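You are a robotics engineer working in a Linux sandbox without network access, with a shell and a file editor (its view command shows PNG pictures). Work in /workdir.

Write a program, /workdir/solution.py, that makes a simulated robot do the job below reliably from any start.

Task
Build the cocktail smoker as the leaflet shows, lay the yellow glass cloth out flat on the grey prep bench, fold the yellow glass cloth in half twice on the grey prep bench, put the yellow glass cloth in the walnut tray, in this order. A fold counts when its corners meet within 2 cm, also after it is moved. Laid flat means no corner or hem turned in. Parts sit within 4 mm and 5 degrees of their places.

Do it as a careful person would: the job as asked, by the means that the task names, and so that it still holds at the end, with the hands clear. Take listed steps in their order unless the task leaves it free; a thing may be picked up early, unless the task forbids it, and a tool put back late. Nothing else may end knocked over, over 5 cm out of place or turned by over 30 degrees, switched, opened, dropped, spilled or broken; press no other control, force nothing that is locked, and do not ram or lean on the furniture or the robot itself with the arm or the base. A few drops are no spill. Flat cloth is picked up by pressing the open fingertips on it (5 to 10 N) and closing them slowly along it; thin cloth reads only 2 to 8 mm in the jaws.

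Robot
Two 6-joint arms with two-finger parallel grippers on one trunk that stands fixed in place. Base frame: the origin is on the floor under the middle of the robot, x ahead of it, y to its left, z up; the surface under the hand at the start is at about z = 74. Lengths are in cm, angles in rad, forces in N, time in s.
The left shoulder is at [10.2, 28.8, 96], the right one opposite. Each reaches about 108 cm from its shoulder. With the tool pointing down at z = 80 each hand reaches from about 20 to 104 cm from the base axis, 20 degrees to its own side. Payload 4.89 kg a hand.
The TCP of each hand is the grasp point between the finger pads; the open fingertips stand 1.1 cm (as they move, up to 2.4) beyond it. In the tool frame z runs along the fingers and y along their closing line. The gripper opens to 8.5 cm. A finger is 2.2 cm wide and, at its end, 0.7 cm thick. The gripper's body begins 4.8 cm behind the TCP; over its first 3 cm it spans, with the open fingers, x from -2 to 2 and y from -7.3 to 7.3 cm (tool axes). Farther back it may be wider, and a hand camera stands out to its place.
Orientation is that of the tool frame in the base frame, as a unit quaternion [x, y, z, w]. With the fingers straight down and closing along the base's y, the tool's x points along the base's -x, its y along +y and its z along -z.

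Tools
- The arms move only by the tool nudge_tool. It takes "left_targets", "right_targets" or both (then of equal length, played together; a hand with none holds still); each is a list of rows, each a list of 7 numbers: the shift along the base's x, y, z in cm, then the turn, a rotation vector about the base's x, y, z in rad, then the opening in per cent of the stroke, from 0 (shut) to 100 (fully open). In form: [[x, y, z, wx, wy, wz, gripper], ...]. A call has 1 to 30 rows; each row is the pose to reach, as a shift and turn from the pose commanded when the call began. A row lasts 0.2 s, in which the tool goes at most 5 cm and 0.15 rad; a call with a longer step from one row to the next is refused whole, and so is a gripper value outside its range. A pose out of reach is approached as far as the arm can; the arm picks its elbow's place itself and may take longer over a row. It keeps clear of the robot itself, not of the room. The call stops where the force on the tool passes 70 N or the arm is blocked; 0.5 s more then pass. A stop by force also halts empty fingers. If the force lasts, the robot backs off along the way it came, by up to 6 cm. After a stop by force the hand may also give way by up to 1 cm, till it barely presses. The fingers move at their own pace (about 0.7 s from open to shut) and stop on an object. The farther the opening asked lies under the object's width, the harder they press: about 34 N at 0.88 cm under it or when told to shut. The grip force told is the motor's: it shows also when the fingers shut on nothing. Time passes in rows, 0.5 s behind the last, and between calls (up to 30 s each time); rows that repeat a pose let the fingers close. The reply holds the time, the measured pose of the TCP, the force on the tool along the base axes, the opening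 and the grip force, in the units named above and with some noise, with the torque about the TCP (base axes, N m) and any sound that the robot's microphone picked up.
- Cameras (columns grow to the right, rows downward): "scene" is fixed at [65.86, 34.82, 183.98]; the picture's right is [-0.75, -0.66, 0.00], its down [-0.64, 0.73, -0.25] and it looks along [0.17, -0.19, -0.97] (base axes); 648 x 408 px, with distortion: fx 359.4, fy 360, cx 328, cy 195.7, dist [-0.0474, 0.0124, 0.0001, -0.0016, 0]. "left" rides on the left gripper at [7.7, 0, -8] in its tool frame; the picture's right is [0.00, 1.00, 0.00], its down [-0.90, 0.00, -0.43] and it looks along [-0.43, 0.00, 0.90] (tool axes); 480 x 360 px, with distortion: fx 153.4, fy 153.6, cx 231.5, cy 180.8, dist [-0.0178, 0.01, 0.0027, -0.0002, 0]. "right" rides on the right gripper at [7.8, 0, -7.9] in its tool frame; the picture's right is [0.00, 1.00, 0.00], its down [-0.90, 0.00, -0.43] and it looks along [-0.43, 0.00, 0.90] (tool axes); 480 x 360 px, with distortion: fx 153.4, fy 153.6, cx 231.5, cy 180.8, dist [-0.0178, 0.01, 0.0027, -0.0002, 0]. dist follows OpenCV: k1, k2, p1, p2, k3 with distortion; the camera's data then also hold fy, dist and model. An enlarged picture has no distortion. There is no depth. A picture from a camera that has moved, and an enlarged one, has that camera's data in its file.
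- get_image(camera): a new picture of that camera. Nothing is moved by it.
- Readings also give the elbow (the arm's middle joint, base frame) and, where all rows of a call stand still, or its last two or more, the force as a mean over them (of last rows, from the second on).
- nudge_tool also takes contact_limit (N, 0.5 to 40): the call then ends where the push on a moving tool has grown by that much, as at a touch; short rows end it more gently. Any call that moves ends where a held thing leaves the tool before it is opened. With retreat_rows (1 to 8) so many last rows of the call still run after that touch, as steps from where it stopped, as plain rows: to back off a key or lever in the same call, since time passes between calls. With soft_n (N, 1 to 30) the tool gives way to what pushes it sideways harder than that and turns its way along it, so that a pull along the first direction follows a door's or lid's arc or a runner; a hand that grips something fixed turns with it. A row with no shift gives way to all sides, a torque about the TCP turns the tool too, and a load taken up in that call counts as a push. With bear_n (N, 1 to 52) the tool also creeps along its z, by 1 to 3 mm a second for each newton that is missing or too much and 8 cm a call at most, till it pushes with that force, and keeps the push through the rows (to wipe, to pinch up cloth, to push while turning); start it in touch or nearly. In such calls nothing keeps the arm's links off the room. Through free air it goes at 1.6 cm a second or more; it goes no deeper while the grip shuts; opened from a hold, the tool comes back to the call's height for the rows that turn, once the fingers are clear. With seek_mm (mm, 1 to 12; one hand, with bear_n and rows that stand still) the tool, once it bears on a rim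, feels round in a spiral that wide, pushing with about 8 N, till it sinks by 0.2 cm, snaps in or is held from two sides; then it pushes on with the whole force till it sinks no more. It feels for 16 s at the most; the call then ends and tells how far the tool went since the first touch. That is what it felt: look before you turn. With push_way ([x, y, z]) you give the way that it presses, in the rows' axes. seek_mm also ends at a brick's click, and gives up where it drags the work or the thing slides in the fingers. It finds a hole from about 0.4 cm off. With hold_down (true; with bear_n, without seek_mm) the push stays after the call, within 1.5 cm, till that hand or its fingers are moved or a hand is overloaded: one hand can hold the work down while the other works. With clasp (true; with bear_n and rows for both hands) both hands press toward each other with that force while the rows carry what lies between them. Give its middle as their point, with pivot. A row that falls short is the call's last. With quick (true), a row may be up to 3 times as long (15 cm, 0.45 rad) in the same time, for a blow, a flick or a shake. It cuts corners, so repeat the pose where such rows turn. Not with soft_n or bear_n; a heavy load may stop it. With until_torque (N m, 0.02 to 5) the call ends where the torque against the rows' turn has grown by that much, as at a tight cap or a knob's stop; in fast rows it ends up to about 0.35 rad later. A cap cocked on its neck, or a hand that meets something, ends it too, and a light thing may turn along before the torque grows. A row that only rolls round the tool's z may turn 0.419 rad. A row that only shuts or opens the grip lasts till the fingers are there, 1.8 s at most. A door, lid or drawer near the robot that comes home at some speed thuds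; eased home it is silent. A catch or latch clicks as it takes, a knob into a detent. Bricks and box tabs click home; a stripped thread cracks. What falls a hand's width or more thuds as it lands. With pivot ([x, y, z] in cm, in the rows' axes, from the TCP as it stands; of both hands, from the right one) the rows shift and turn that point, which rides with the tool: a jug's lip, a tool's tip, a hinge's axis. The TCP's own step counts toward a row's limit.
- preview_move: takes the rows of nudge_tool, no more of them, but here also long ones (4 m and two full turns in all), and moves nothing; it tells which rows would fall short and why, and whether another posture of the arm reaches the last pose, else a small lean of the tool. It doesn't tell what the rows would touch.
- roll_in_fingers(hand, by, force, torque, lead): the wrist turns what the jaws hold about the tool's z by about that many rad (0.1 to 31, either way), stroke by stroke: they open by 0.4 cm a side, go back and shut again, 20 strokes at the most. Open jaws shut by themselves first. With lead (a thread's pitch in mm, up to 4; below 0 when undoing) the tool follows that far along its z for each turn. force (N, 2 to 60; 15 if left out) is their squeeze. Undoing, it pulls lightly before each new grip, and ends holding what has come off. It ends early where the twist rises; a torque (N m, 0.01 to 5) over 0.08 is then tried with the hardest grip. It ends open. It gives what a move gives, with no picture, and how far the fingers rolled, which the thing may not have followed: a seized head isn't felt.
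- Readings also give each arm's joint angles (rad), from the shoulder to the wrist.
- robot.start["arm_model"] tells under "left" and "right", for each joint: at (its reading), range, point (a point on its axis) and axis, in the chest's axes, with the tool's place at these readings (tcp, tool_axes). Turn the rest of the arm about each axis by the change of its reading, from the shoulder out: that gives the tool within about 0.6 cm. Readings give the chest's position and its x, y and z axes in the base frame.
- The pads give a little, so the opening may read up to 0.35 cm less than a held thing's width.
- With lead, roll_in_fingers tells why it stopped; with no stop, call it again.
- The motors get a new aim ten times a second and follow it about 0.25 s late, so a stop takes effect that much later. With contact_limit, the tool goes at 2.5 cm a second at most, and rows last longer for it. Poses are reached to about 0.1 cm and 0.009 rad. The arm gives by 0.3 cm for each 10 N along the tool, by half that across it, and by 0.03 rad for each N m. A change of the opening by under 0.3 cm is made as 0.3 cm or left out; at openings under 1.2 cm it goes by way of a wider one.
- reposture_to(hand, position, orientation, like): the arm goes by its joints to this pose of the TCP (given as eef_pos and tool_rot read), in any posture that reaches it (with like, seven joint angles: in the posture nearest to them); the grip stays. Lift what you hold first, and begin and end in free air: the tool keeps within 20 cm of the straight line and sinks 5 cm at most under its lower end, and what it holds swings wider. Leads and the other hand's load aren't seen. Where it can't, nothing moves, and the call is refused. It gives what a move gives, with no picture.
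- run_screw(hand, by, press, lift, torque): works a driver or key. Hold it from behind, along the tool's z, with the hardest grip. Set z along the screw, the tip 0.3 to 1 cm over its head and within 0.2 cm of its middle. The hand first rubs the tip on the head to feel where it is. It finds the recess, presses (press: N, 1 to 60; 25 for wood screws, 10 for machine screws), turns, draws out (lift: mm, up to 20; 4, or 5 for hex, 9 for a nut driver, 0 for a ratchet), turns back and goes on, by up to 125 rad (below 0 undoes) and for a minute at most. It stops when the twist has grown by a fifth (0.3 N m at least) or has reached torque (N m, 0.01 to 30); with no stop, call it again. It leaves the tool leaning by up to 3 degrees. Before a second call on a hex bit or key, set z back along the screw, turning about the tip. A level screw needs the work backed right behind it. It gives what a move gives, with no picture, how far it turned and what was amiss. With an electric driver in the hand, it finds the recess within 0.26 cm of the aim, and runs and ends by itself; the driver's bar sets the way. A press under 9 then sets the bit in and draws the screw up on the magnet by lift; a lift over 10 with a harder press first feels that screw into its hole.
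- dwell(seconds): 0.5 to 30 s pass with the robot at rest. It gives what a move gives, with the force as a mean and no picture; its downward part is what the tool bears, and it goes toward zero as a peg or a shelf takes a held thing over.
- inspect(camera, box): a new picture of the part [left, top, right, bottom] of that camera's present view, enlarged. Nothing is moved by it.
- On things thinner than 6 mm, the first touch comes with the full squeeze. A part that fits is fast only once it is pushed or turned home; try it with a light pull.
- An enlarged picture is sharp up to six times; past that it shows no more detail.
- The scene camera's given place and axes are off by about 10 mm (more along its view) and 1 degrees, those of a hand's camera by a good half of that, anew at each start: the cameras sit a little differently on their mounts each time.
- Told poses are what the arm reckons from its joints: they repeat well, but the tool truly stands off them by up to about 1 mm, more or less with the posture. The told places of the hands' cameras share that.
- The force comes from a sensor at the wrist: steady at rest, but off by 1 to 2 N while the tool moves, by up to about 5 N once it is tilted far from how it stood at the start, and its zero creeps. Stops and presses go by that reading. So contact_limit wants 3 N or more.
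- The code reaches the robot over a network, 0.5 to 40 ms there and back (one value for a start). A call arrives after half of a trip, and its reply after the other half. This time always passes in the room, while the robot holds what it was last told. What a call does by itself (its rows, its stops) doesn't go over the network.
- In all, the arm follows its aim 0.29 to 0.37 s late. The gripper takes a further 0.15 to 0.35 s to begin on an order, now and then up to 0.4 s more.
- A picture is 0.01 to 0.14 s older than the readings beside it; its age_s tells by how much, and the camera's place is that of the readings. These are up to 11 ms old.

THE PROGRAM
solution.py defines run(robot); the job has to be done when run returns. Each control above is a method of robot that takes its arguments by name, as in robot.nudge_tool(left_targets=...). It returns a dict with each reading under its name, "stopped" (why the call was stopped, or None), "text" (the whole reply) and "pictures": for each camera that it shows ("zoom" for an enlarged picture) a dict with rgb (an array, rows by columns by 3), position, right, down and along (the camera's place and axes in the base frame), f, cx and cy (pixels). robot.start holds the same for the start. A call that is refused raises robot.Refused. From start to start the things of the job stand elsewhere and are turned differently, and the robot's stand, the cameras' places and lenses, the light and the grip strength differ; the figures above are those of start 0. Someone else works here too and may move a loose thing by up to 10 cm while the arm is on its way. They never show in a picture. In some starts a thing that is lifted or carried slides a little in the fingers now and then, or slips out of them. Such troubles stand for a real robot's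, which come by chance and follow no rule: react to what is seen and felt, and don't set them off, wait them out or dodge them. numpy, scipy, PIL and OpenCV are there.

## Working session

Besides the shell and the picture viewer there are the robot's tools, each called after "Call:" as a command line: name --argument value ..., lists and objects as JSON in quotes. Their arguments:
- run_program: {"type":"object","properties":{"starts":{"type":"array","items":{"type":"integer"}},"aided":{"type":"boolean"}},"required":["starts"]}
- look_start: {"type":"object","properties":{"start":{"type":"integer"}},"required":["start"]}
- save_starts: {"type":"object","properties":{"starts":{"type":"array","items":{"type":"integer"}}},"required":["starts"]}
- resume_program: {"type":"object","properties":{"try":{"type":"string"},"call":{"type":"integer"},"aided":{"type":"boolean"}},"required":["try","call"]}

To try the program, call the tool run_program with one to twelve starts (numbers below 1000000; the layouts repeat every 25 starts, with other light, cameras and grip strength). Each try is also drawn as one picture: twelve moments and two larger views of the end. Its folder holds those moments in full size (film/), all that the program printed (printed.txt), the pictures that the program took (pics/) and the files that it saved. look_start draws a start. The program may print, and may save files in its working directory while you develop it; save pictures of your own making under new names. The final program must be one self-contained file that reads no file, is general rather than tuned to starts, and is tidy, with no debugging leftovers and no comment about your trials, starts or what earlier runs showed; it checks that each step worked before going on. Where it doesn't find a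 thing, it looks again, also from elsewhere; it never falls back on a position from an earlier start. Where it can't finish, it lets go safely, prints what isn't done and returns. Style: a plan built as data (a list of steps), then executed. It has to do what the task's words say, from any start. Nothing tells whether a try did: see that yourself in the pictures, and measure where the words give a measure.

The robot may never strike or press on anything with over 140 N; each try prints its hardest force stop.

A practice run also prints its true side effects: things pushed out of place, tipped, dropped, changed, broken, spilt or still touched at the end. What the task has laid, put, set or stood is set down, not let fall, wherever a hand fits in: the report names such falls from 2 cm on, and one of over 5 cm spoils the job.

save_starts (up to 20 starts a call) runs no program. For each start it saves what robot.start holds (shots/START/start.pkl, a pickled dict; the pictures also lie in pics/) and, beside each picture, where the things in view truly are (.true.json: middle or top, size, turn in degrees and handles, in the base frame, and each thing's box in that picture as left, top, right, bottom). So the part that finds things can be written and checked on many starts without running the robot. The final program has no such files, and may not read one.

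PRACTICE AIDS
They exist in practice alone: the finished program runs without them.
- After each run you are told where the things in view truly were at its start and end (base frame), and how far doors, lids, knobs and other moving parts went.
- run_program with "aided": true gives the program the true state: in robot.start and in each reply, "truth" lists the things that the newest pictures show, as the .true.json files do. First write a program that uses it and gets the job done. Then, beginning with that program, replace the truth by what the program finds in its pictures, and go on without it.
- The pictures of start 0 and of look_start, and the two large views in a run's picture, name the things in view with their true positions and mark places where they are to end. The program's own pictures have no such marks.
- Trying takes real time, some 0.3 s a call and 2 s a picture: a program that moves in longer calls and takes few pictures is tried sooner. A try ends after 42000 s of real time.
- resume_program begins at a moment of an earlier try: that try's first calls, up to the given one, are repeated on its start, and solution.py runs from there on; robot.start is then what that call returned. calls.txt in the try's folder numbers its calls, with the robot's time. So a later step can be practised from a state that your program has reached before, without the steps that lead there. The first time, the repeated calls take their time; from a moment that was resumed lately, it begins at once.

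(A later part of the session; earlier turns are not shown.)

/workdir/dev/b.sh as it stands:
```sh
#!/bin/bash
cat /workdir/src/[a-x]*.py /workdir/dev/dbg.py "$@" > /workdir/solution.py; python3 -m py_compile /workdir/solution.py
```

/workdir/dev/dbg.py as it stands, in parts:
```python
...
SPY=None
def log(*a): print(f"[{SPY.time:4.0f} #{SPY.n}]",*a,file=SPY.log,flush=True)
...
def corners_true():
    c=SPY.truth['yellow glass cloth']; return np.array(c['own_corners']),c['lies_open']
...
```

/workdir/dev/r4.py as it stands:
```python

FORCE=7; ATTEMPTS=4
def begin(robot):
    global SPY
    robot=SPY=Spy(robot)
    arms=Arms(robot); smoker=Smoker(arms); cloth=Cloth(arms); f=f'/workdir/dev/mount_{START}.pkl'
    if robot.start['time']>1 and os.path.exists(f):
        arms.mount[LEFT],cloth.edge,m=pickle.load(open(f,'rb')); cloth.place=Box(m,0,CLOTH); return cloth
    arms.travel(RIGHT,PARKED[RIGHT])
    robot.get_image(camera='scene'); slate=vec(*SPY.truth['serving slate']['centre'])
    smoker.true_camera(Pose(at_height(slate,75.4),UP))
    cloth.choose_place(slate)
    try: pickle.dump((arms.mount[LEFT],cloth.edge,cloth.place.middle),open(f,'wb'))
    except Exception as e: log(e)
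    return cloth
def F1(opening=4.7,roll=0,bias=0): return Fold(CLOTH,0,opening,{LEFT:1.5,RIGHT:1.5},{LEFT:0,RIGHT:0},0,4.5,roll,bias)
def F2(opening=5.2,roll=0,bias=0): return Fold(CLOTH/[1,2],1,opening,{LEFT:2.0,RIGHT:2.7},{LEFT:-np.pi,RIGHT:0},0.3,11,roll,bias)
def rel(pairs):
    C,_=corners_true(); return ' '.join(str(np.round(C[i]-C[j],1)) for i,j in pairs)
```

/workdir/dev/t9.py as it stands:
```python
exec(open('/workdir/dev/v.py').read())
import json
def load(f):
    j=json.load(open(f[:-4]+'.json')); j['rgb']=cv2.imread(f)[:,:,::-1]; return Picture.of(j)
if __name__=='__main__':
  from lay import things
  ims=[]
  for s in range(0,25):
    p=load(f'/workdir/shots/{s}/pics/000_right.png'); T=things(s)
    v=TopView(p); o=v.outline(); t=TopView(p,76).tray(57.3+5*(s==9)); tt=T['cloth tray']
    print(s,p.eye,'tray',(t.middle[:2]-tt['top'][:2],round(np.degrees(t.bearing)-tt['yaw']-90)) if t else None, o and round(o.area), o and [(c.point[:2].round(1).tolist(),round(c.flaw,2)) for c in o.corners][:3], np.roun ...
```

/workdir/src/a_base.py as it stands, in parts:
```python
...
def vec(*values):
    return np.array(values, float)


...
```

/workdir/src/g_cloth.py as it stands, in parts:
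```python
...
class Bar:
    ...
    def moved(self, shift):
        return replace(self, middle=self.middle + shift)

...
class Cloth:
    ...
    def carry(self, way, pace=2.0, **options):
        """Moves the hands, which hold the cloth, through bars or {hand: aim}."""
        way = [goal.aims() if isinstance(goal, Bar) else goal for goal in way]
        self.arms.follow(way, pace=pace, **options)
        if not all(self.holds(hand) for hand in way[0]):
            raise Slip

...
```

```bash
cd /workdir; for s in 12 13 14 15 16 17 19; do echo "== $s"; sed -n '/FLAT/,$p' runs/033_start$s/log.txt | grep -v look | cut -c1-170; done; for s in 12 13 14 15 16 17 18 19; do echo "== $s $(sed '/FLAT/q' runs/033_start$s/log.txt | grep -h -E 'pinched|stretched|STOP|lacks' | sed -E 's/\[\[.*//; s/the commanded.*//; s/^\[[^]]*\]//; s/(stretched [0-9.]*).*/\1/' | tr '\n' ' ')"; done
```

```text
== 12
[ 123 #41] FLAT 41
[ 146 #45] pinched [0.36, 0.28] [[100.1, -7.3, 74.1], [60.7, -5.9, 74.1], [61.3, 17.5, 74.1], [100.9, 16.4, 74.2]] 0.89
[ 149 #47] lifted [[100.2, 3.4, 77.7], [61.1, 4.4, 78.2], [60.9, 6.8, 78.0], [100.4, 4.8, 77.8]] 0.09
[ 152 #48] turned [[100.2, -4.4, 77.1], [61.0, -3.7, 77.3], [60.8, -1.3, 77.3], [100.3, -2.7, 77.2]] 0.1
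[ 156 #49] laid [[100.2, -3.1, 74.1], [60.8, -1.9, 74.1], [60.8, 2.1, 74.1], [100.3, 0.7, 74.1]] 0.48
[ 169 #55] FOLD1 [0.1 3.8 0. ] [0.  4.1 0. ]
[ 189 #59] pinched [0.44, 0.48] [[98.2, -2.9, 74.1], [62.9, -0.9, 74.1], [62.8, 2.8, 74.1], [98.4, 0.8, 74.1]] 0.46
[ 193 #61] lifted [[82.5, -2.2, 78.2], [77.7, -2.3, 78.6], [80.5, -1.8, 78.2], [80.0, -0.4, 77.9]] 0.06
[ 195 #62] turned [[92.6, -2.8, 79.5], [87.0, -2.1, 79.8], [89.8, -2.3, 79.4], [90.1, -0.8, 79.1]] 0.06
[ 201 #63] laid [[86.9, -3.0, 74.9], [85.2, -3.5, 74.1], [85.8, -3.2, 74.8], [86.2, -3.1, 74.8]] 0.25
[ 217 #69] FOLD2 [-1.7 -0.4 -0.7] [-1.1 -0.2 -0.3] [-0.7  0.  -0.4]
== 13
[ 147 #49] FLAT 49
[ 166 #53] pinched [0.29, 0.23] [[99.5, -0.5, 74.1], [60.1, -0.6, 74.1], [59.6, 22.7, 74.1], [99.0, 22.7, 74.1]] 0.88
[ 170 #55] lifted [[99.3, 11.2, 77.9], [59.9, 10.5, 78.1], [59.6, 11.5, 78.0], [99.0, 12.4, 78.1]] 0.1
[ 172 #56] turned [[99.4, 1.0, 77.5], [60.0, 0.7, 78.1], [59.9, 2.4, 77.1], [99.1, 2.3, 77.1]] 0.16
[ 176 #57] laid [[99.3, 3.6, 74.2], [60.3, 3.5, 74.1], [59.9, 6.9, 74.1], [99.3, 4.0, 74.1]] 0.47
[ 190 #63] FOLD1 [ 0.   0.3 -0.1] [-0.3  3.4  0. ]
[ 210 #67] pinched [0.55, 0.41] [[97.3, 3.1, 74.2], [62.4, 3.9, 74.1], [62.1, 7.3, 74.1], [97.2, 3.4, 74.1]] 0.45
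[ 215 #69] lifted [[81.7, 4.8, 78.0], [78.4, 4.3, 78.3], [79.1, 12.7, 74.5], [80.5, 11.2, 75.0]] 0.08
[ 217 #70] turned [[91.7, 4.0, 79.7], [88.9, 4.6, 79.2], [89.3, 13.5, 75.5], [91.0, 12.1, 76.0]] 0.09
[ 223 #71] laid [[86.3, 3.8, 74.1], [83.9, 3.7, 74.1], [88.7, 13.1, 74.1], [89.6, 12.9, 74.9]] 0.28
[ 240 #77] FOLD2 [-2.4 -0.1  0. ] [2.4 9.3 0. ] [3.3 9.1 0.8]
== 14
[ 145 #49] FLAT 49
[ 172 #53] pinched [0.36, 0.27] [[97.7, -2.2, 74.1], [58.3, 1.1, 74.1], [60.8, 24.4, 74.8], [99.8, 21.2, 74.1]] 0.88
[ 176 #55] lifted [[98.7, 8.4, 78.1], [59.4, 13.0, 78.1], [60.0, 14.5, 78.3], [98.7, 9.4, 78.4]] 0.09
[ 179 #56] turned [[98.0, -0.5, 77.5], [58.7, 4.1, 77.3], [59.4, 6.2, 77.6], [98.0, 1.4, 77.6]] 0.1
[ 183 #57] laid [[98.2, 2.7, 74.1], [58.7, 5.1, 74.1], [59.3, 8.7, 74.1], [97.5, 8.0, 74.1]] 0.48
[ 196 #63] FOLD1 [-0.7  5.4  0. ] [0.6 3.6 0. ]
[ 213 #67] pinched [0.36, 1.07] [[96.0, 2.5, 74.1], [60.7, 5.0, 74.1], [61.2, 8.2, 74.1], [96.0, 6.1, 74.1]] 0.46
[ 218 #69] lifted [[82.2, 3.0, 80.2], [77.6, 1.9, 78.5], [80.2, 4.1, 78.2], [78.6, 6.1, 78.9]] 0.07
[ 220 #70] turned [[91.9, 1.9, 81.6], [85.8, 1.6, 79.7], [89.4, 3.1, 79.3], [88.2, 5.3, 80.0]] 0.06
[ 226 #71] laid [[84.7, 3.3, 74.4], [84.0, 1.6, 74.3], [84.3, 2.1, 75.1], [85.2, 5.2, 74.3]] 0.25
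[ 243 #77] FOLD2 [-0.6 -1.7 -0.1] [-0.2 -1.2  0.6] [0.4 1.8 0. ]
== 15
[ 126 #41] FLAT 41
[ 144 #45] pinched [0.32, 0.29] [[98.6, -6.3, 74.1], [59.1, -5.9, 74.1], [59.3, 17.6, 74.6], [98.0, 17.2, 74.1]] 0.89
[ 148 #47] lifted [[98.5, 5.2, 77.7], [58.9, 5.3, 78.3], [59.3, 7.9, 78.3], [97.9, 6.1, 77.8]] 0.11
[ 150 #48] turned [[98.4, -5.3, 77.7], [58.9, -3.6, 78.0], [59.3, -0.7, 77.4], [97.7, -4.3, 77.0]] 0.15
[ 154 #49] laid [[98.2, -2.5, 74.3], [58.9, -1.7, 74.1], [58.9, 1.8, 74.1], [98.0, -2.0, 74.1]] 0.48
[ 167 #55] FOLD1 [-0.2  0.5 -0.2] [0.1 3.5 0. ]
[ 183 #59] pinched [1.04, 0.52] [[96.3, -1.9, 74.3], [61.1, -1.9, 74.1], [61.1, 1.4, 74.1], [96.2, -1.5, 74.1]] 0.45
[ 187 #61] lifted [[81.6, -0.1, 78.3], [74.9, -1.6, 79.0], [78.9, -1.2, 78.3], [80.4, 0.0, 78.3]] 0.07
[ 189 #62] turned [[92.1, -0.7, 79.8], [86.0, -1.4, 79.5], [90.0, -1.5, 79.0], [90.9, -0.1, 79.3]] 0.06
[ 195 #63] laid [[85.6, -1.0, 74.6], [83.3, -3.2, 74.3], [84.2, -2.5, 75.6], [85.6, -0.6, 74.3]] 0.25
[ 211 #69] FOLD2 [-2.4 -2.2 -0.2] [-1.4 -1.6  0.9] [ 0.   0.4 -0.2]
== 16
[ 143 #49] FLAT 49
[ 161 #53] pinched [0.48, 0.28] [[101.2, 4.3, 74.1], [61.8, 2.6, 74.1], [60.4, 25.9, 74.1], [99.7, 27.6, 74.1]] 0.87
[ 165 #55] lifted [[100.6, 15.0, 78.0], [61.2, 13.2, 78.2], [60.9, 14.7, 78.0], [100.3, 15.7, 78.1]] 0.11
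[ 168 #56] turned [[101.1, 6.6, 77.4], [61.8, 4.6, 77.2], [61.4, 6.1, 77.0], [100.8, 7.4, 77.4]] 0.12
[ 172 #57] laid [[100.6, 8.2, 74.1], [61.5, 6.6, 74.3], [61.1, 7.2, 74.2], [99.9, 11.9, 74.1]] 0.49
[ 185 #63] FOLD1 [-0.7  3.7  0. ] [-0.4  0.6 -0.2]
[ 206 #67] pinched [0.36, 0.44] [[98.5, 9.2, 74.1], [63.6, 7.4, 74.4], [63.1, 7.5, 74.3], [97.7, 12.8, 74.1]] 0.44
[ 210 #69] lifted [[82.5, 8.7, 78.3], [79.3, 8.0, 78.7], [79.9, 7.8, 78.0], [81.0, 9.7, 78.0]] 0.07
[ 212 #70] turned [[92.0, 9.0, 79.3], [89.1, 8.0, 79.8], [89.5, 8.2, 78.8], [90.5, 9.9, 79.0]] 0.07
[ 219 #71] laid [[88.2, 9.8, 74.5], [86.7, 8.2, 74.1], [88.1, 8.7, 74.1], [88.0, 10.1, 74.2]] 0.24
[ 235 #77] FOLD2 [-1.5 -1.6 -0.4] [ 0.  -1.1 -0.4] [-0.1  0.2 -0.3]
== 17
[ 153 #49] FLAT 49
[ 171 #53] pinched [0.43, 0.32] [[99.2, -4.6, 74.1], [59.3, -3.6, 74.1], [60.5, 19.8, 74.9], [99.3, 18.9, 74.1]] 0.88
[ 174 #55] lifted [[99.4, 4.8, 78.1], [59.7, 8.1, 78.1], [60.4, 9.0, 78.0], [98.9, 7.3, 78.1]] 0.11
[ 177 #56] turned [[99.0, -5.1, 77.4], [59.3, -1.6, 77.8], [60.3, 0.6, 77.2], [98.7, -1.8, 77.2]] 0.16
[ 181 #57] laid [[99.1, -0.9, 74.3], [59.3, 0.5, 74.3], [59.9, 0.5, 74.1], [99.2, 0.0, 74.3]] 0.49
[ 195 #63] FOLD1 [0.1 0.9 0. ] [ 0.6  0.  -0.2]
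[ 215 #67] pinched [0.43, 0.25] [[97.6, 0.4, 74.6], [61.6, 0.3, 74.3], [61.8, 0.2, 74.1], [97.8, 1.1, 74.6]] 0.46
[ 219 #69] lifted [[80.3, 0.0, 78.1], [78.0, -0.4, 78.2], [78.6, 2.8, 76.3], [80.3, 3.0, 76.5]] 0.07
[ 222 #70] turned [[91.4, -0.8, 79.6], [87.9, -1.0, 79.2], [88.7, 4.0, 76.8], [90.4, 4.3, 77.2]] 0.08
[ 227 #71] laid [[85.9, -0.4, 74.1], [83.7, -1.1, 74.1], [87.3, 4.5, 74.1], [87.2, 4.3, 75.5]] 0.26
[ 243 #77] FOLD2 [-2.6 -0.7  0. ] [1.4 4.8 0. ] [1.3 4.6 1.4]
== 19
[ 130 #41] FLAT 41
[ 148 #45] pinched [0.28, 0.32] [[98.9, -13.1, 74.1], [59.5, -12.7, 74.1], [59.6, 10.8, 74.1], [98.4, 10.6, 74.1]] 0.89
[ 152 #47] lifted [[98.8, -2.5, 77.6], [59.3, -1.8, 78.4], [59.4, -0.2, 78.0], [98.4, -1.2, 77.8]] 0.1
[ 155 #48] turned [[98.9, -11.5, 77.1], [59.3, -11.7, 78.1], [59.5, -9.3, 77.1], [98.5, -10.1, 77.1]] 0.13
[ 159 #49] laid [[98.9, -9.1, 74.1], [59.5, -8.8, 74.1], [59.3, -5.1, 74.1], [98.9, -5.1, 74.1]] 0.49
[ 172 #55] FOLD1 [0. 4. 0.] [-0.2  3.7  0. ]
[ 190 #59] pinched [0.39, 1.03] [[96.3, -9.2, 74.1], [61.9, -7.9, 74.1], [61.6, -4.4, 74.1], [96.6, -5.1, 74.1]] 0.44
[ 194 #61] lifted [[81.4, -9.5, 80.1], [77.0, -9.6, 78.6], [79.8, -10.1, 78.4], [80.3, -5.8, 78.0]] 0.07
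[ 196 #62] turned [[91.0, -8.9, 80.9], [85.9, -8.8, 79.4], [90.1, -9.9, 78.4], [90.5, -4.9, 78.7]] 0.07
[ 202 #63] laid [[84.9, -9.5, 74.6], [84.6, -10.5, 74.1], [86.8, -9.8, 74.1], [87.2, -5.1, 74.3]] 0.26
[ 218 #69] FOLD2 [-0.2 -1.1 -0.5] [ 1.9 -0.4 -0.5] [ 2.2  4.4 -0.2]
== 12  pinched [0.28]   pinched [0.2]   stretched 30.86  lacks [1.02 0.67 0.94 0.86]  lacks [0.45 0.29 0.55 0.92] 
== 13  pinched [0.32]   pinched [0.23]   stretched 32.19  lacks [1.19 1.39 1.17 0.89]  lacks [ 1.23 -0.11  0.56  0.97]  lacks [0.73 0.12 0.61 0.75] 
== 14  pinched [0.17]   pinched [0.23]   stretched 29.88  lacks [1.15 1.24 1.52 0.68]  lacks [ 1.35  0.14 -0.    1.16]  lacks [0.56 0.5  0.5  0.64] 
== 15  pinched [0.17]   pinched [0.29]   stretched 29.54  lacks [1.34 0.72 2.68 0.87]  lacks [0.88 0.31 0.49 0.8 ] 
== 16  pinched [0.36]   pinched [0.24]   stretched 30.78     STOP stopped in row 7 (right hand): the arm was blocked;   lacks [1.96 1.17 0.79 1.31]  lacks [0.25 1.05 0.92 0.38]  lacks [0.55 0.18 0.69 0.72] 
== 17  pinched [0.4]   pinched [0.36]   stretched 31.26  lacks [0.94 1.45 1.53 0.62]  lacks [1.26 0.27 0.16 0.98]  lacks [0.85 0.4  0.41 0.77] 
== 18  pinched [0.29]   pinched [0.23]   stretched 30.67  pinched [0.23]   pinched [0.31]   stretched 41.46     STOP stopped in row 7 (right hand): the arm was blocked (forearm on the other arm);   pinched [0.36]   pinched [0.39]   stretched 29.17  pinched [0.29]   pinched [0.81]   stretched 36.03     STOP stopped in row 7 (right hand): the arm was blocked (forearm on the other arm);      STOP stopped in row 1 (left hand): the arm was blocked (upper arm on the other arm);  
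== 19  pinched [0.21]   pinched [0.32]   stretched 30.54  lacks [1.54 0.58 2.26 0.75]  lacks [0.83 0.38 0.59 0.72] 
```

```bash
cd /workdir; cut -c1-260 runs/033_start18/log.txt | sed -n 3,22p; grep -B2 -A1 STOP runs/033_start16/log.txt | cut -c1-200; python3 dev/tv.py 4 033_start18:3,4,5,7; awk '$2>152 && $2<154 || $2>194 && $2<196' runs/033_start17/calls.txt
```

```text
[  34 #10] look area 361 box [81.31  9.97] 0.94 [21.98 21.07] [([70.1, 4.0], 2.3), ([94.8, 12.0], 3.32), ([75.7, 0.0], 3.72)] TRUE [[84.1, 0.0, 74.1], [72.7, 7.8, 74.4], [70.1, 4.4, 74.4], [95.0, 12.1, 74.1]] 0.34 [13.8, 26.1, 16.3, 4.3, 14.7, 22.7]
[  52 #14] pinched [0.29] [[84.1, 0.0, 74.1], [72.6, 6.6, 74.8], [70.2, 6.4, 74.2], [94.9, 12.9, 74.1]] 0.33
[  61 #17] look area 635 box [ 83.46 -15.98] -1.31 [46.81 19.65] [([67.9, 3.8], 0.66), ([92.4, -37.9], 4.33), ([88.3, 3.4], 8.57)] TRUE [[87.2, -0.8, 74.1], [74.1, -13.0, 74.4], [77.5, -19.3, 89.8], [68.0, 3.9, 74.1]] 0.41 [17.9, 29.6, 19.8, 17.0, 26.1, 18.0]
[  71 #20] pinched [0.23] [[87.2, -0.5, 74.1], [74.2, -12.6, 74.3], [77.5, -19.3, 89.8], [68.5, 2.8, 74.1]] 0.4
[  81 #23] stretched 30.67 [ 0.1 -2.6 -0.6] [-0.2  2.1 -0.3]
[  94 #26] laid [[99.5, 5.3, 74.1], [61.0, -1.8, 74.1], [63.5, 23.3, 74.9], [96.3, 23.4, 74.3]] 0.82
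[ 111 #33] look area 916 box [80.24 11.12] 0.03 [39.09 26.07] [([61.0, -1.9], 1.07), ([100.3, 2.2], 2.72), ([60.5, 23.7], 3.47), ([98.2, 23.2], 4.14)] TRUE [[99.5, 5.2, 74.1], [61.1, -1.8, 74.1], [60.9, 23.6, 74.1], [98.6, 23.5, 74.1]] 0.86 [39.0, 37.7, 18.3, 
[ 128 #37] pinched [0.23] [[99.0, 4.9, 74.1], [61.8, -0.8, 74.1], [59.1, 22.0, 74.1], [97.9, 23.8, 74.1]] 0.87
[ 137 #40] look area 670 box [ 81.8  -15.27] -0.97 [47.94 24.55] [([91.4, -7.7], 2.21), ([77.5, 11.0], 2.78), ([91.7, -37.7], 3.25), ([66.3, -15.0], 7.7)] TRUE [[89.8, -5.2, 74.1], [78.3, -20.4, 88.6], [66.6, -15.7, 74.1], [77.6, 10.8, 74.1]] 0.47 [23.9, 28.7,
[ 150 #43] pinched [0.31] [[90.6, -4.4, 74.1], [78.3, -20.4, 88.6], [66.3, -15.2, 74.2], [77.0, 10.2, 74.1]] 0.46
[ 164 #47] stretched 41.46 [-0.3 -2.8 -0.4] [ 0.2  3.  -0.1]
[ 178 #50] laid [[88.0, -1.5, 74.1], [56.9, 19.3, 75.3], [72.1, 4.3, 74.9], [101.2, 21.1, 75.1]] 0.54
[ 179 #51]    STOP stopped in row 7 (right hand): the arm was blocked (forearm on the other arm); the commanded pose is now the measured one
[ 194 #57] look area 623 box [79.13 10.76] -0.01 [45.27 23.88] [([71.4, 4.3], 1.04), ([88.0, -1.4], 1.13), ([58.6, 22.9], 3.4), ([56.4, 19.0], 4.26)] TRUE [[88.2, -1.7, 74.1], [56.5, 19.5, 74.1], [71.5, 4.5, 74.9], [102.5, 21.1, 74.1]] 0.59 [38.1, 35.2, 26.9, 
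[ 211 #61] pinched [0.36] [[88.7, -2.0, 74.1], [56.7, 16.6, 74.1], [70.1, 6.2, 74.2], [101.9, 21.6, 74.1]] 0.56
[ 221 #64] look area 303 box [ 80.39 -20.62] -1.36 [36.64 12.94] [([78.7, -1.8], 2.69), ([90.3, -37.3], 4.12), ([82.7, -33.8], 5.04), ([75.6, -28.5], 5.16)] TRUE [[76.7, -15.9, 74.1], [74.9, -24.9, 76.3], [77.2, -19.3, 89.7], [78.8, -2.0, 74.1]] 0.16 [9.4, 23.
[ 234 #67] pinched [0.39] [[76.7, -15.1, 74.1], [72.2, -23.8, 75.8], [77.2, -19.3, 89.7], [77.0, -3.5, 74.1]] 0.15
[ 243 #70] stretched 29.17 [ 0.3 -2.4 -0.4] [ 0.4  2.2 -0.2]
[ 257 #73] laid [[76.6, 8.1, 74.1], [60.8, 4.1, 74.7], [64.3, 23.3, 75.0], [94.1, 23.0, 74.6]] 0.37
[ 274 #80] look area 406 box [78.22 13.62] 0.05 [35.85 18.65] [([76.8, 7.5], 3.41), ([60.5, 3.9], 6.01)] TRUE [[76.5, 8.1, 74.1], [60.8, 4.2, 74.6], [62.0, 20.4, 74.3], [94.6, 23.0, 74.1]] 0.39 [16.2, 32.7, 23.4, 16.2, 19.0, 38.7]
[  81 #23] stretched 30.78 [-0.4 -1.7  0.1] [-0.4  2.6 -0.3]
[  94 #26] laid [[101.0, 1.4, 74.1], [61.5, -0.3, 74.1], [63.6, 26.5, 74.6], [96.4, 26.0, 74.4]] 0.92
[  96 #27]    STOP stopped in row 7 (right hand): the arm was blocked; the commanded pose is now the measured one
[ 110 #33] look area 1026 box [80.88 13.35] 0.04 [39.62 27.85] [([61.7, -0.4], 1.19), ([62.4, 26.6], 1.99), ([98.9, 26.7], 3.57), ([101.3, 1.6], 4.68)] TRUE [[100.9, 1.1, 74.1], [61.5, -0.3, 74.1], [6
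72 152.7 s nudge_tool
73 152.7 s inspect
91 194.9 s nudge_tool
92 194.9 s inspect
```

View /workdir/view/a.png

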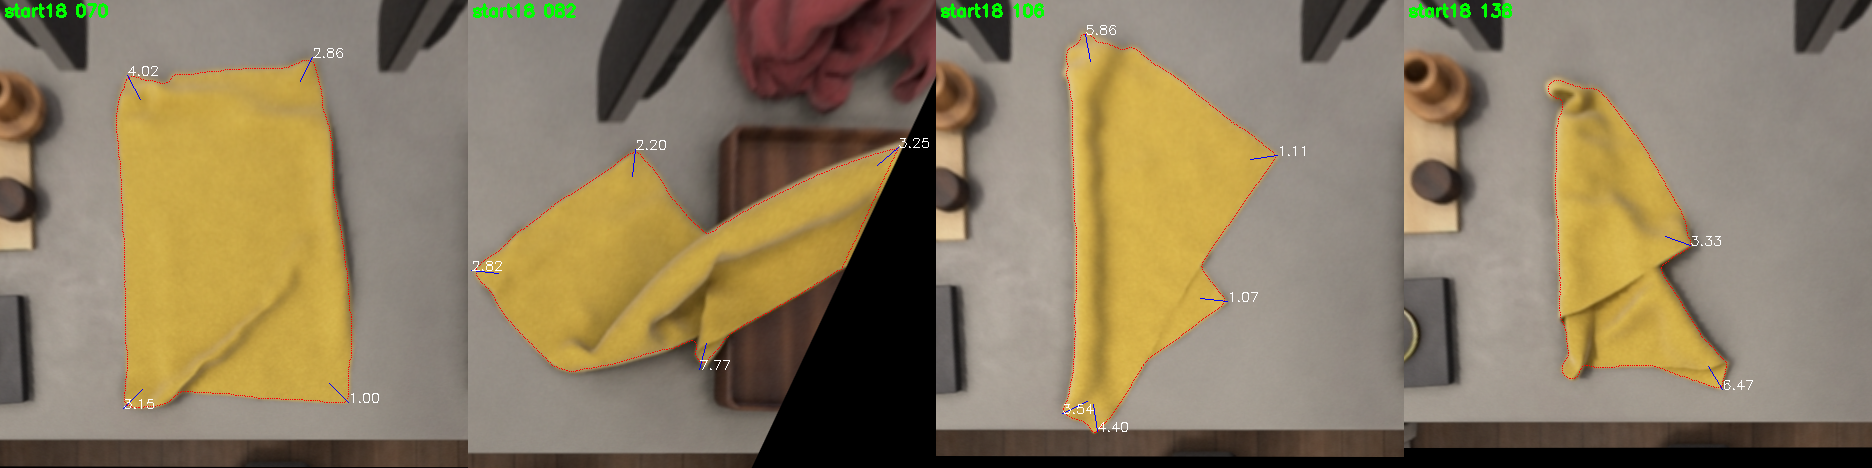

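```bash
cd /workdir; awk '$2>155 && $2<157.5' runs/033_start12/calls.txt; cat > dev/r6.py <<'EOF'
def run(robot):
    try:
        cloth=begin(robot); arms=cloth.arms
        for h in HANDS: arms.grip[h]=0
        for k in range(4):
            cloth.carry([{h:arms.aim[h].moved(vec(0,2,0)) for h in HANDS}],pace=1); SPY.get_image(camera='scene'); print(rel([(3,0),(2,1)]),corners_true()[0][:,1])
    except Exception as e: print('TROUBLE',repr(e)); log(traceback.format_exc())
EOF
dev/b.sh dev/r4.py dev/r6.py; ls dev/mount*
```

```text
75 155.9 s nudge_tool
76 155.9 s get_image
77 157.1 s nudge_tool
dev/mount_12.pkl
dev/mount_13.pkl
dev/mount_14.pkl
dev/mount_15.pkl
dev/mount_16.pkl
dev/mount_17.pkl
dev/mount_18.pkl
dev/mount_19.pkl
```

```bash
cd /workdir && ls && ls src dev && wc -l src/*.py && cat src/g_cloth.py
```

```text
__pycache__
dev
pics
runs
shots
solution.py
src
start0
view
dev:
b.sh
cl.py
data.py
dbg.py
e1.py
e10.py
e11.py
e12.py
e13.py
e2.py
e3.py
e4.py
e5.py
e6.py
e7.py
e8.py
e9.py
errs.pkl
g_cloth_old.txt
lay.py
lib.py
mk.sh
mont.py
mount_12.pkl
mount_13.pkl
mount_14.pkl
mount_15.pkl
mount_16.pkl
mount_17.pkl
mount_18.pkl
mount_19.pkl
over.pkl
pv.sh
r1.py
r2.py
r3.py
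r4.py
r5.py
r6.py
s1.py
s2.py
t1.py
t10.py
t11.py
t12.py
t2.py
t3.py
t4.py
t5.py
t6.py
t7.py
t8.py
t9.py
tv.py
v.py

src:
a_base.py
b_picture.py
c_parts.py
d_arms.py
e_smoker.py
f_view.py
g_cloth.py
   75 src/a_base.py
   80 src/b_picture.py
  226 src/c_parts.py
  179 src/d_arms.py
  255 src/e_smoker.py
  140 src/f_view.py
  285 src/g_cloth.py
 1240 total


# ---------------------------------------------------------------- handling the cloth

TIP = finger_length(0.5)
SIDE = {LEFT: 1, RIGHT: -1}
PARKED = {LEFT: Aim(vec(62, 42, 104)), RIGHT: Aim(vec(58, -36, 104))}
CORNER_PINCH = 4.4
# Laying down: how far behind and above its end the hand is, in hanging lengths, and its share of the roll.
LAY_WAY = ((1.2, 1.3, 1), (1.15, 0.95, 1), (0.95, 0.78, 1), (0.6, 0.5, 0.6), (0.25, 0.2, 0.2), (0, 0, 0))


class Slip(Exception):
    """The cloth isn't in a hand that should hold it."""


def touching(hand, tip, yaw, lean=(0.0, 0.0, 0.0), level_jaws=False):
    """The aim that has the shut fingertips at tip."""
    aim = Aim(tip, yaw, lean)
    return within_reach(hand, aim.moved(-TIP * aim.axes[:, 2]), TIP, 1.2, level_jaws)


def reaches(hand, tip, yaw=0.0, level_jaws=False):
    try:
        return norm(touching(hand, tip, yaw, level_jaws=level_jaws).lean) <= 0.7
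    except Trouble:
        return False


@dataclass(frozen=True)
class Bar:
    """The line between the fingertips of both hands, with its bearing from the right hand to the left.
    Each hand is twisted against that bearing; roll leans both about the line, splay leans their wrists apart."""
    middle: np.ndarray
    bearing: float
    length: float
    twist: dict
    splay: float = 0.0
    roll: float = 0.0

    @property
    def ahead(self):
        return heading(self.bearing + np.pi / 2)

    def tip(self, hand):
        return self.middle + SIDE[hand] * self.length / 2 * heading(self.bearing)

    def aims(self, level_jaws=False):
        return {hand: touching(hand, self.tip(hand), self.bearing + self.twist[hand],
                               SIDE[hand] * self.splay * self.ahead - self.roll * heading(self.bearing), level_jaws)
                for hand in HANDS}

    def moved(self, shift):
        return replace(self, middle=self.middle + shift)

    def drawn_in(self):
        """The bar, brought as much nearer to the robot as the hands need."""
        for shift in np.arange(0, 20, 0.5):
            bar = self.moved(vec(-shift, 0, 0))
            if all(reaches(hand, bar.tip(hand)) for hand in HANDS):
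                break
        return bar

    def toward(self, other, steps):
        """The bars on the way to another."""
        return [replace(other, **{key: (1 - share) * getattr(self, key) + share * getattr(other, key)
                                  for key in ("middle", "bearing", "length", "splay", "roll")})
                for share in np.arange(1, steps + 1) / steps]

    def laying(self, hang, roll=0.0):
        """The bars that lead down to this one so that what hangs from them trails behind."""
        return [replace(self, roll=roll * share).moved(-behind * hang * self.ahead + (height * hang + 0.8) * UP).drawn_in()
                for behind, height, share in LAY_WAY]


@dataclass(frozen=True)
class Fold:
    """A fold of a piece so long and wide, with its crease along one of these axes. Both hands pinch that middle
    line so far inside its ends, lift it till both halves hang, and lay it down with the crease that far ahead."""
    size: np.ndarray
    axis: int
    opening: float
    insets: dict
    twist: dict
    splay: float
    advance: float
    roll: float
    bias: float

    @property
    def result(self):
        return np.where(np.arange(2) == self.axis, self.size, self.size / 2)


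class Cloth:
    """Lays the cloth flat, folds it and puts it away."""

    def __init__(self, arms):
        self.arms = arms
        self.edge = self.place = self.view = None

    # Seeing

    def park(self, hand):
        self.arms.travel(hand, PARKED[hand])

    def view_from(self, hand, x, y):
        """What the hand's camera sees from high above a place."""
        self.arms.grip[hand] = STROKE
        self.arms.travel(hand, within_reach(hand, Aim(vec(x, y, BENCH + 30))))
        return self.arms.zoom(hand, (70, 0, 400, 250)).mounted(self.arms.mount[hand])

    def choose_place(self, slate):
        """Finds where there is room for the flat cloth, between the tray and the smoker."""
        y = self.look().box.middle[1]
        edge, low, high = TopView(self.arms.overview(LEFT)).free_strip(y)
        high = min(high, slate[1] - SLATE_RADIUS) if slate[1] > y else high
        spare = max(0, (high - low - CLOTH[1]) / 2 - 3.5)
        self.edge = edge
        self.place = Box(vec(edge + CLOTH[0] / 2 + 2.5, np.clip(10, *((low + high) / 2 + spare * vec(-1, 1))), BENCH), 0, CLOTH)
        trace("place", edge, low, high, self.place.middle)

    def look(self):
        """The cloth's outline, seen from above where it was last and else from elsewhere."""
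        self.park(RIGHT)
        last = self.view.outline.box.middle[1] if self.view else 8
        for y in (np.clip(last, 2, 30), 25, 45):
            view = TopView(self.view_from(LEFT, self.place.middle[0] if self.place else 78, y))
            if view.outline:
                self.view = view
                show(view)
                return view.outline
        raise Trouble("the cloth wasn't found")

    # Gripping

    def hover(self, aims, opening):
        """Brings the hands, one after the other, over places on the bench."""
        for hand, aim in aims.items():
            self.arms.grip[hand] = opening
            self.arms.travel(hand, within_reach(hand, aim.moved(6 * UP), TIP, spare=0.3))

    def pinch(self, aims, opening):
        """Presses the open fingertips on the cloth, shuts them along it and lifts it a little."""
        arms = self.arms
        self.hover(aims, opening)
        arms.follow([{hand: aim.moved((height + 1.1 * np.sin(norm(aim.lean))) * UP) for hand, aim in aims.items()}
                     for height in (1.5, 0.2)], pace=2.5)
        openings = [opening, *np.arange(opening, 1.2, -1.1), 1.2, 0]
        arms.press({hand: [arms.aim[hand]] * len(openings) for hand in aims}, FORCE, openings)
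        trace("pinched", [arms.opening[hand] for hand in aims])
        self.carry([{hand: aim.moved(3 * UP) for hand, aim in aims.items()}])

    def holds(self, hand):
        return self.arms.grip[hand] == 0 and self.arms.opening[hand] > 0.1

    def carry(self, way, pace=2.0, **options):
        """Moves the hands, which hold the cloth, through bars or {hand: aim}."""
        way = [goal.aims() if isinstance(goal, Bar) else goal for goal in way]
        self.arms.follow(way, pace=pace, **options)
        if not all(self.holds(hand) for hand in way[0]):
            raise Slip

    def unpinch(self, shifts, opening):
        """Opens the jaws while they bear on the bench and shift along it, which draws their pleat out."""
        openings = np.array([0, 0, *np.arange(1.2, opening, 1.1), opening])
        self.arms.press({hand: [self.arms.aim[hand].moved(share * shift) for share in openings / opening]
                         for hand, shift in shifts.items()}, 4, openings)
        self.let_go(shifts, opening)

    def let_go(self, hands, opening):
        arms = self.arms
        arms.jaws(opening, *hands)
        arms.follow([{hand: within_reach(hand, arms.aim[hand].moved(-3 * arms.aim[hand].axes[:, 2] + height * UP), TIP, 0.3)
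                      for hand in hands} for height in (1, 8)], pace=2)
        for hand in sorted(hands, reverse=True):
            arms.move(hand, within_reach(hand, arms.aim[hand].raised_to(CLEAR_HEIGHT), TIP, 0.3))

    def put_down(self):
        """After a slip: clears the empty hands away and trails what is still held out on the bench."""
        arms = self.arms
        holder = next((hand for hand in HANDS if self.holds(hand)), None)
        for hand in HANDS:
            if hand != holder:
                self.let_go([hand], 3)
                self.park(hand)
        if holder:
            end = self.place.middle + vec(-12, 0, 1)
            arms.move(holder, within_reach(holder, arms.aim[holder].raised_to(BENCH + 30), TIP, 0.3),
                      *(touching(holder, end + vec(ahead, 0, height), 0) for ahead, height in ((14, 40), (18, 24), (0, 0))), pace=3)
            self.let_go([holder], 3)

    # Laying flat

    def take_corner(self, hand, corners):
        """Pinches the first corner within reach, along the hem that leads from it to the other hand."""
        for corner in corners:
            hem, yaw = corner.inward - SIDE[hand] * np.pi / 4, wrap(corner.inward + SIDE[hand] * np.pi / 4)
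            tip = at_height(corner.point + (CORNER_PINCH / 2 + 0.2) * heading(hem) + 1.5 * heading(yaw), BENCH)
            yaw = yaw if abs(yaw) < 2.3 else wrap(yaw, np.pi)
            if reaches(hand, tip, yaw, level_jaws=True):
                return self.pinch({hand: touching(hand, tip, yaw, level_jaws=True)}, CORNER_PINCH)
        raise Slip

    def spread(self):
        """Takes two corners, stretches the edge between them and lays the cloth down from it."""
        arms, x, y = self.arms, self.edge + 15, self.place.middle[1] - 6
        self.park(LEFT)
        self.take_corner(RIGHT, self.view.corners)
        self.carry([{RIGHT: aim} for aim in (arms.aim[RIGHT].moved(5 * UP), Aim(vec(x, y - 13, BENCH + 33)),
                                             within_reach(RIGHT, Aim(vec(x + 7, y - 24, BENCH + 18), 0, vec(0.3, 0, 0))))], 3)
        held = arms.aim[RIGHT].tcp
        view = TopView(self.view_from(LEFT, x + 3, y + 8))
        show(view)
        corners = [c for c in view.corners if c.point[1] > held[1] + 13]
        self.take_corner(LEFT, sorted(corners, key=lambda c: c.flaw + 0.2 * abs(norm(c.point - held) - 35)))
        bar = Bar(vec(x, y, BENCH + 30), np.pi / 2, 17, {LEFT: -np.pi / 2, RIGHT: -np.pi / 2}, splay=0.3)
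        self.carry([bar], pace=3)
        self.carry([replace(bar, length=44)], pace=0.35, contact_limit=3.5)
        tips = [arms.aim[hand].point(TIP * UP) for hand in HANDS]
        bar = replace(bar, length=norm(tips[0] - tips[1]) - 1.5)
        trace("stretched", bar.length, arms.force[LEFT], arms.force[RIGHT])
        way = Bar(self.place.middle + vec(0, CLOTH[1] / 2 - 1.5, 0), 0, bar.length + 0.5, bar.twist).laying(CLOTH[1] - 2)
        self.carry([bar, *bar.toward(replace(way[0], length=bar.length), 10)], pace=2.5)
        self.carry(way[1:], pace=1.5)
        trace("laid")
        self.unpinch({hand: vec(2 * SIDE[hand], 0, 0) for hand in HANDS}, CORNER_PINCH + 1)

    def slide(self, point, shift):
        """Drags the cloth by a shut fingertip."""
        arms = self.arms
        ends = [at_height(point, BENCH), at_height(point + shift, BENCH)]
        hand = min(HANDS, key=lambda hand: max(norm(end - ARM_BASE[hand]) for end in ends))
        self.park(LEFT if hand == RIGHT else RIGHT)
        aim = touching(hand, ends[0], 0, max((touching(hand, end, 0).lean for end in ends), key=norm))
        self.hover({hand: aim}, 0)
        arms.move(hand, aim.moved(1.5 * UP))
        arms.feel(hand, aim.moved(-UP), 0.5, 3)
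        way = [arms.aim[hand].moved(share * shift) for share in np.linspace(0, 1, 3 + int(norm(shift) / 0.8))]
        arms.press({hand: way}, 3, [0] * len(way))
        arms.move(hand, within_reach(hand, arms.aim[hand].moved(6 * UP), TIP, 0.3))

    def lay_flat(self):
        for _ in range(ATTEMPTS):
            outline = self.look()
            if outline.area < 0.85 * CLOTH.prod():
                try:
                    self.spread()
                except Slip:
                    self.put_down()
                continue
            box = outline.box
            middle = np.clip(box.middle, self.place.middle - vec(1, 2, 0), self.place.middle + vec(2, 2, 0))
            goal = Box(middle, np.clip(box.bearing, -0.06, 0.06), CLOTH)
            outward = unit(QUADRANTS @ goal.axes)
            lacks = ((goal.corners - outline.tips) * outward).sum(1)
            trace("lacks", lacks)
            if lacks.max() < 1.0 and outline.area > 0.965 * CLOTH.prod():
                return True
            i = lacks.argmax()
            self.slide(outline.tips[i] - 1.6 * outward[i], level(goal.corners[i] - outline.tips[i]) + 0.6 * outward[i])
        raise Trouble("the cloth doesn't lie flat")

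    # Folding

    def fold(self, fold):
        tips = self.view.outline.tips
        left, right = (tips[QUADRANTS[:, fold.axis] == SIDE[hand]].mean(0) for hand in HANDS)
        along = unit(left - right)
        left, right = left - fold.insets[LEFT] * along, right + fold.insets[RIGHT] * along
        bar = Bar((left + right) / 2, bearing(along), norm(left - right), fold.twist, fold.splay)
        bar = bar.moved(-fold.bias * bar.ahead)
        self.pinch(bar.aims(level_jaws=True), fold.opening)
        hang = (fold.size[1 - fold.axis] - fold.opening) / 2
        bar = replace(bar, length=bar.length * 1.008)
        lifted = bar.moved((hang + 5) * UP).drawn_in()
        self.carry([lifted])
        trace("lifted")
        way = bar.moved(fold.advance * bar.ahead).laying(hang, fold.roll)
        self.carry(lifted.toward(way[0], 4))
        trace("turned")
        self.carry(way[1:], pace=1.5)
        trace("laid")
        self.let_go(HANDS, 2.0)
        self.look()
```

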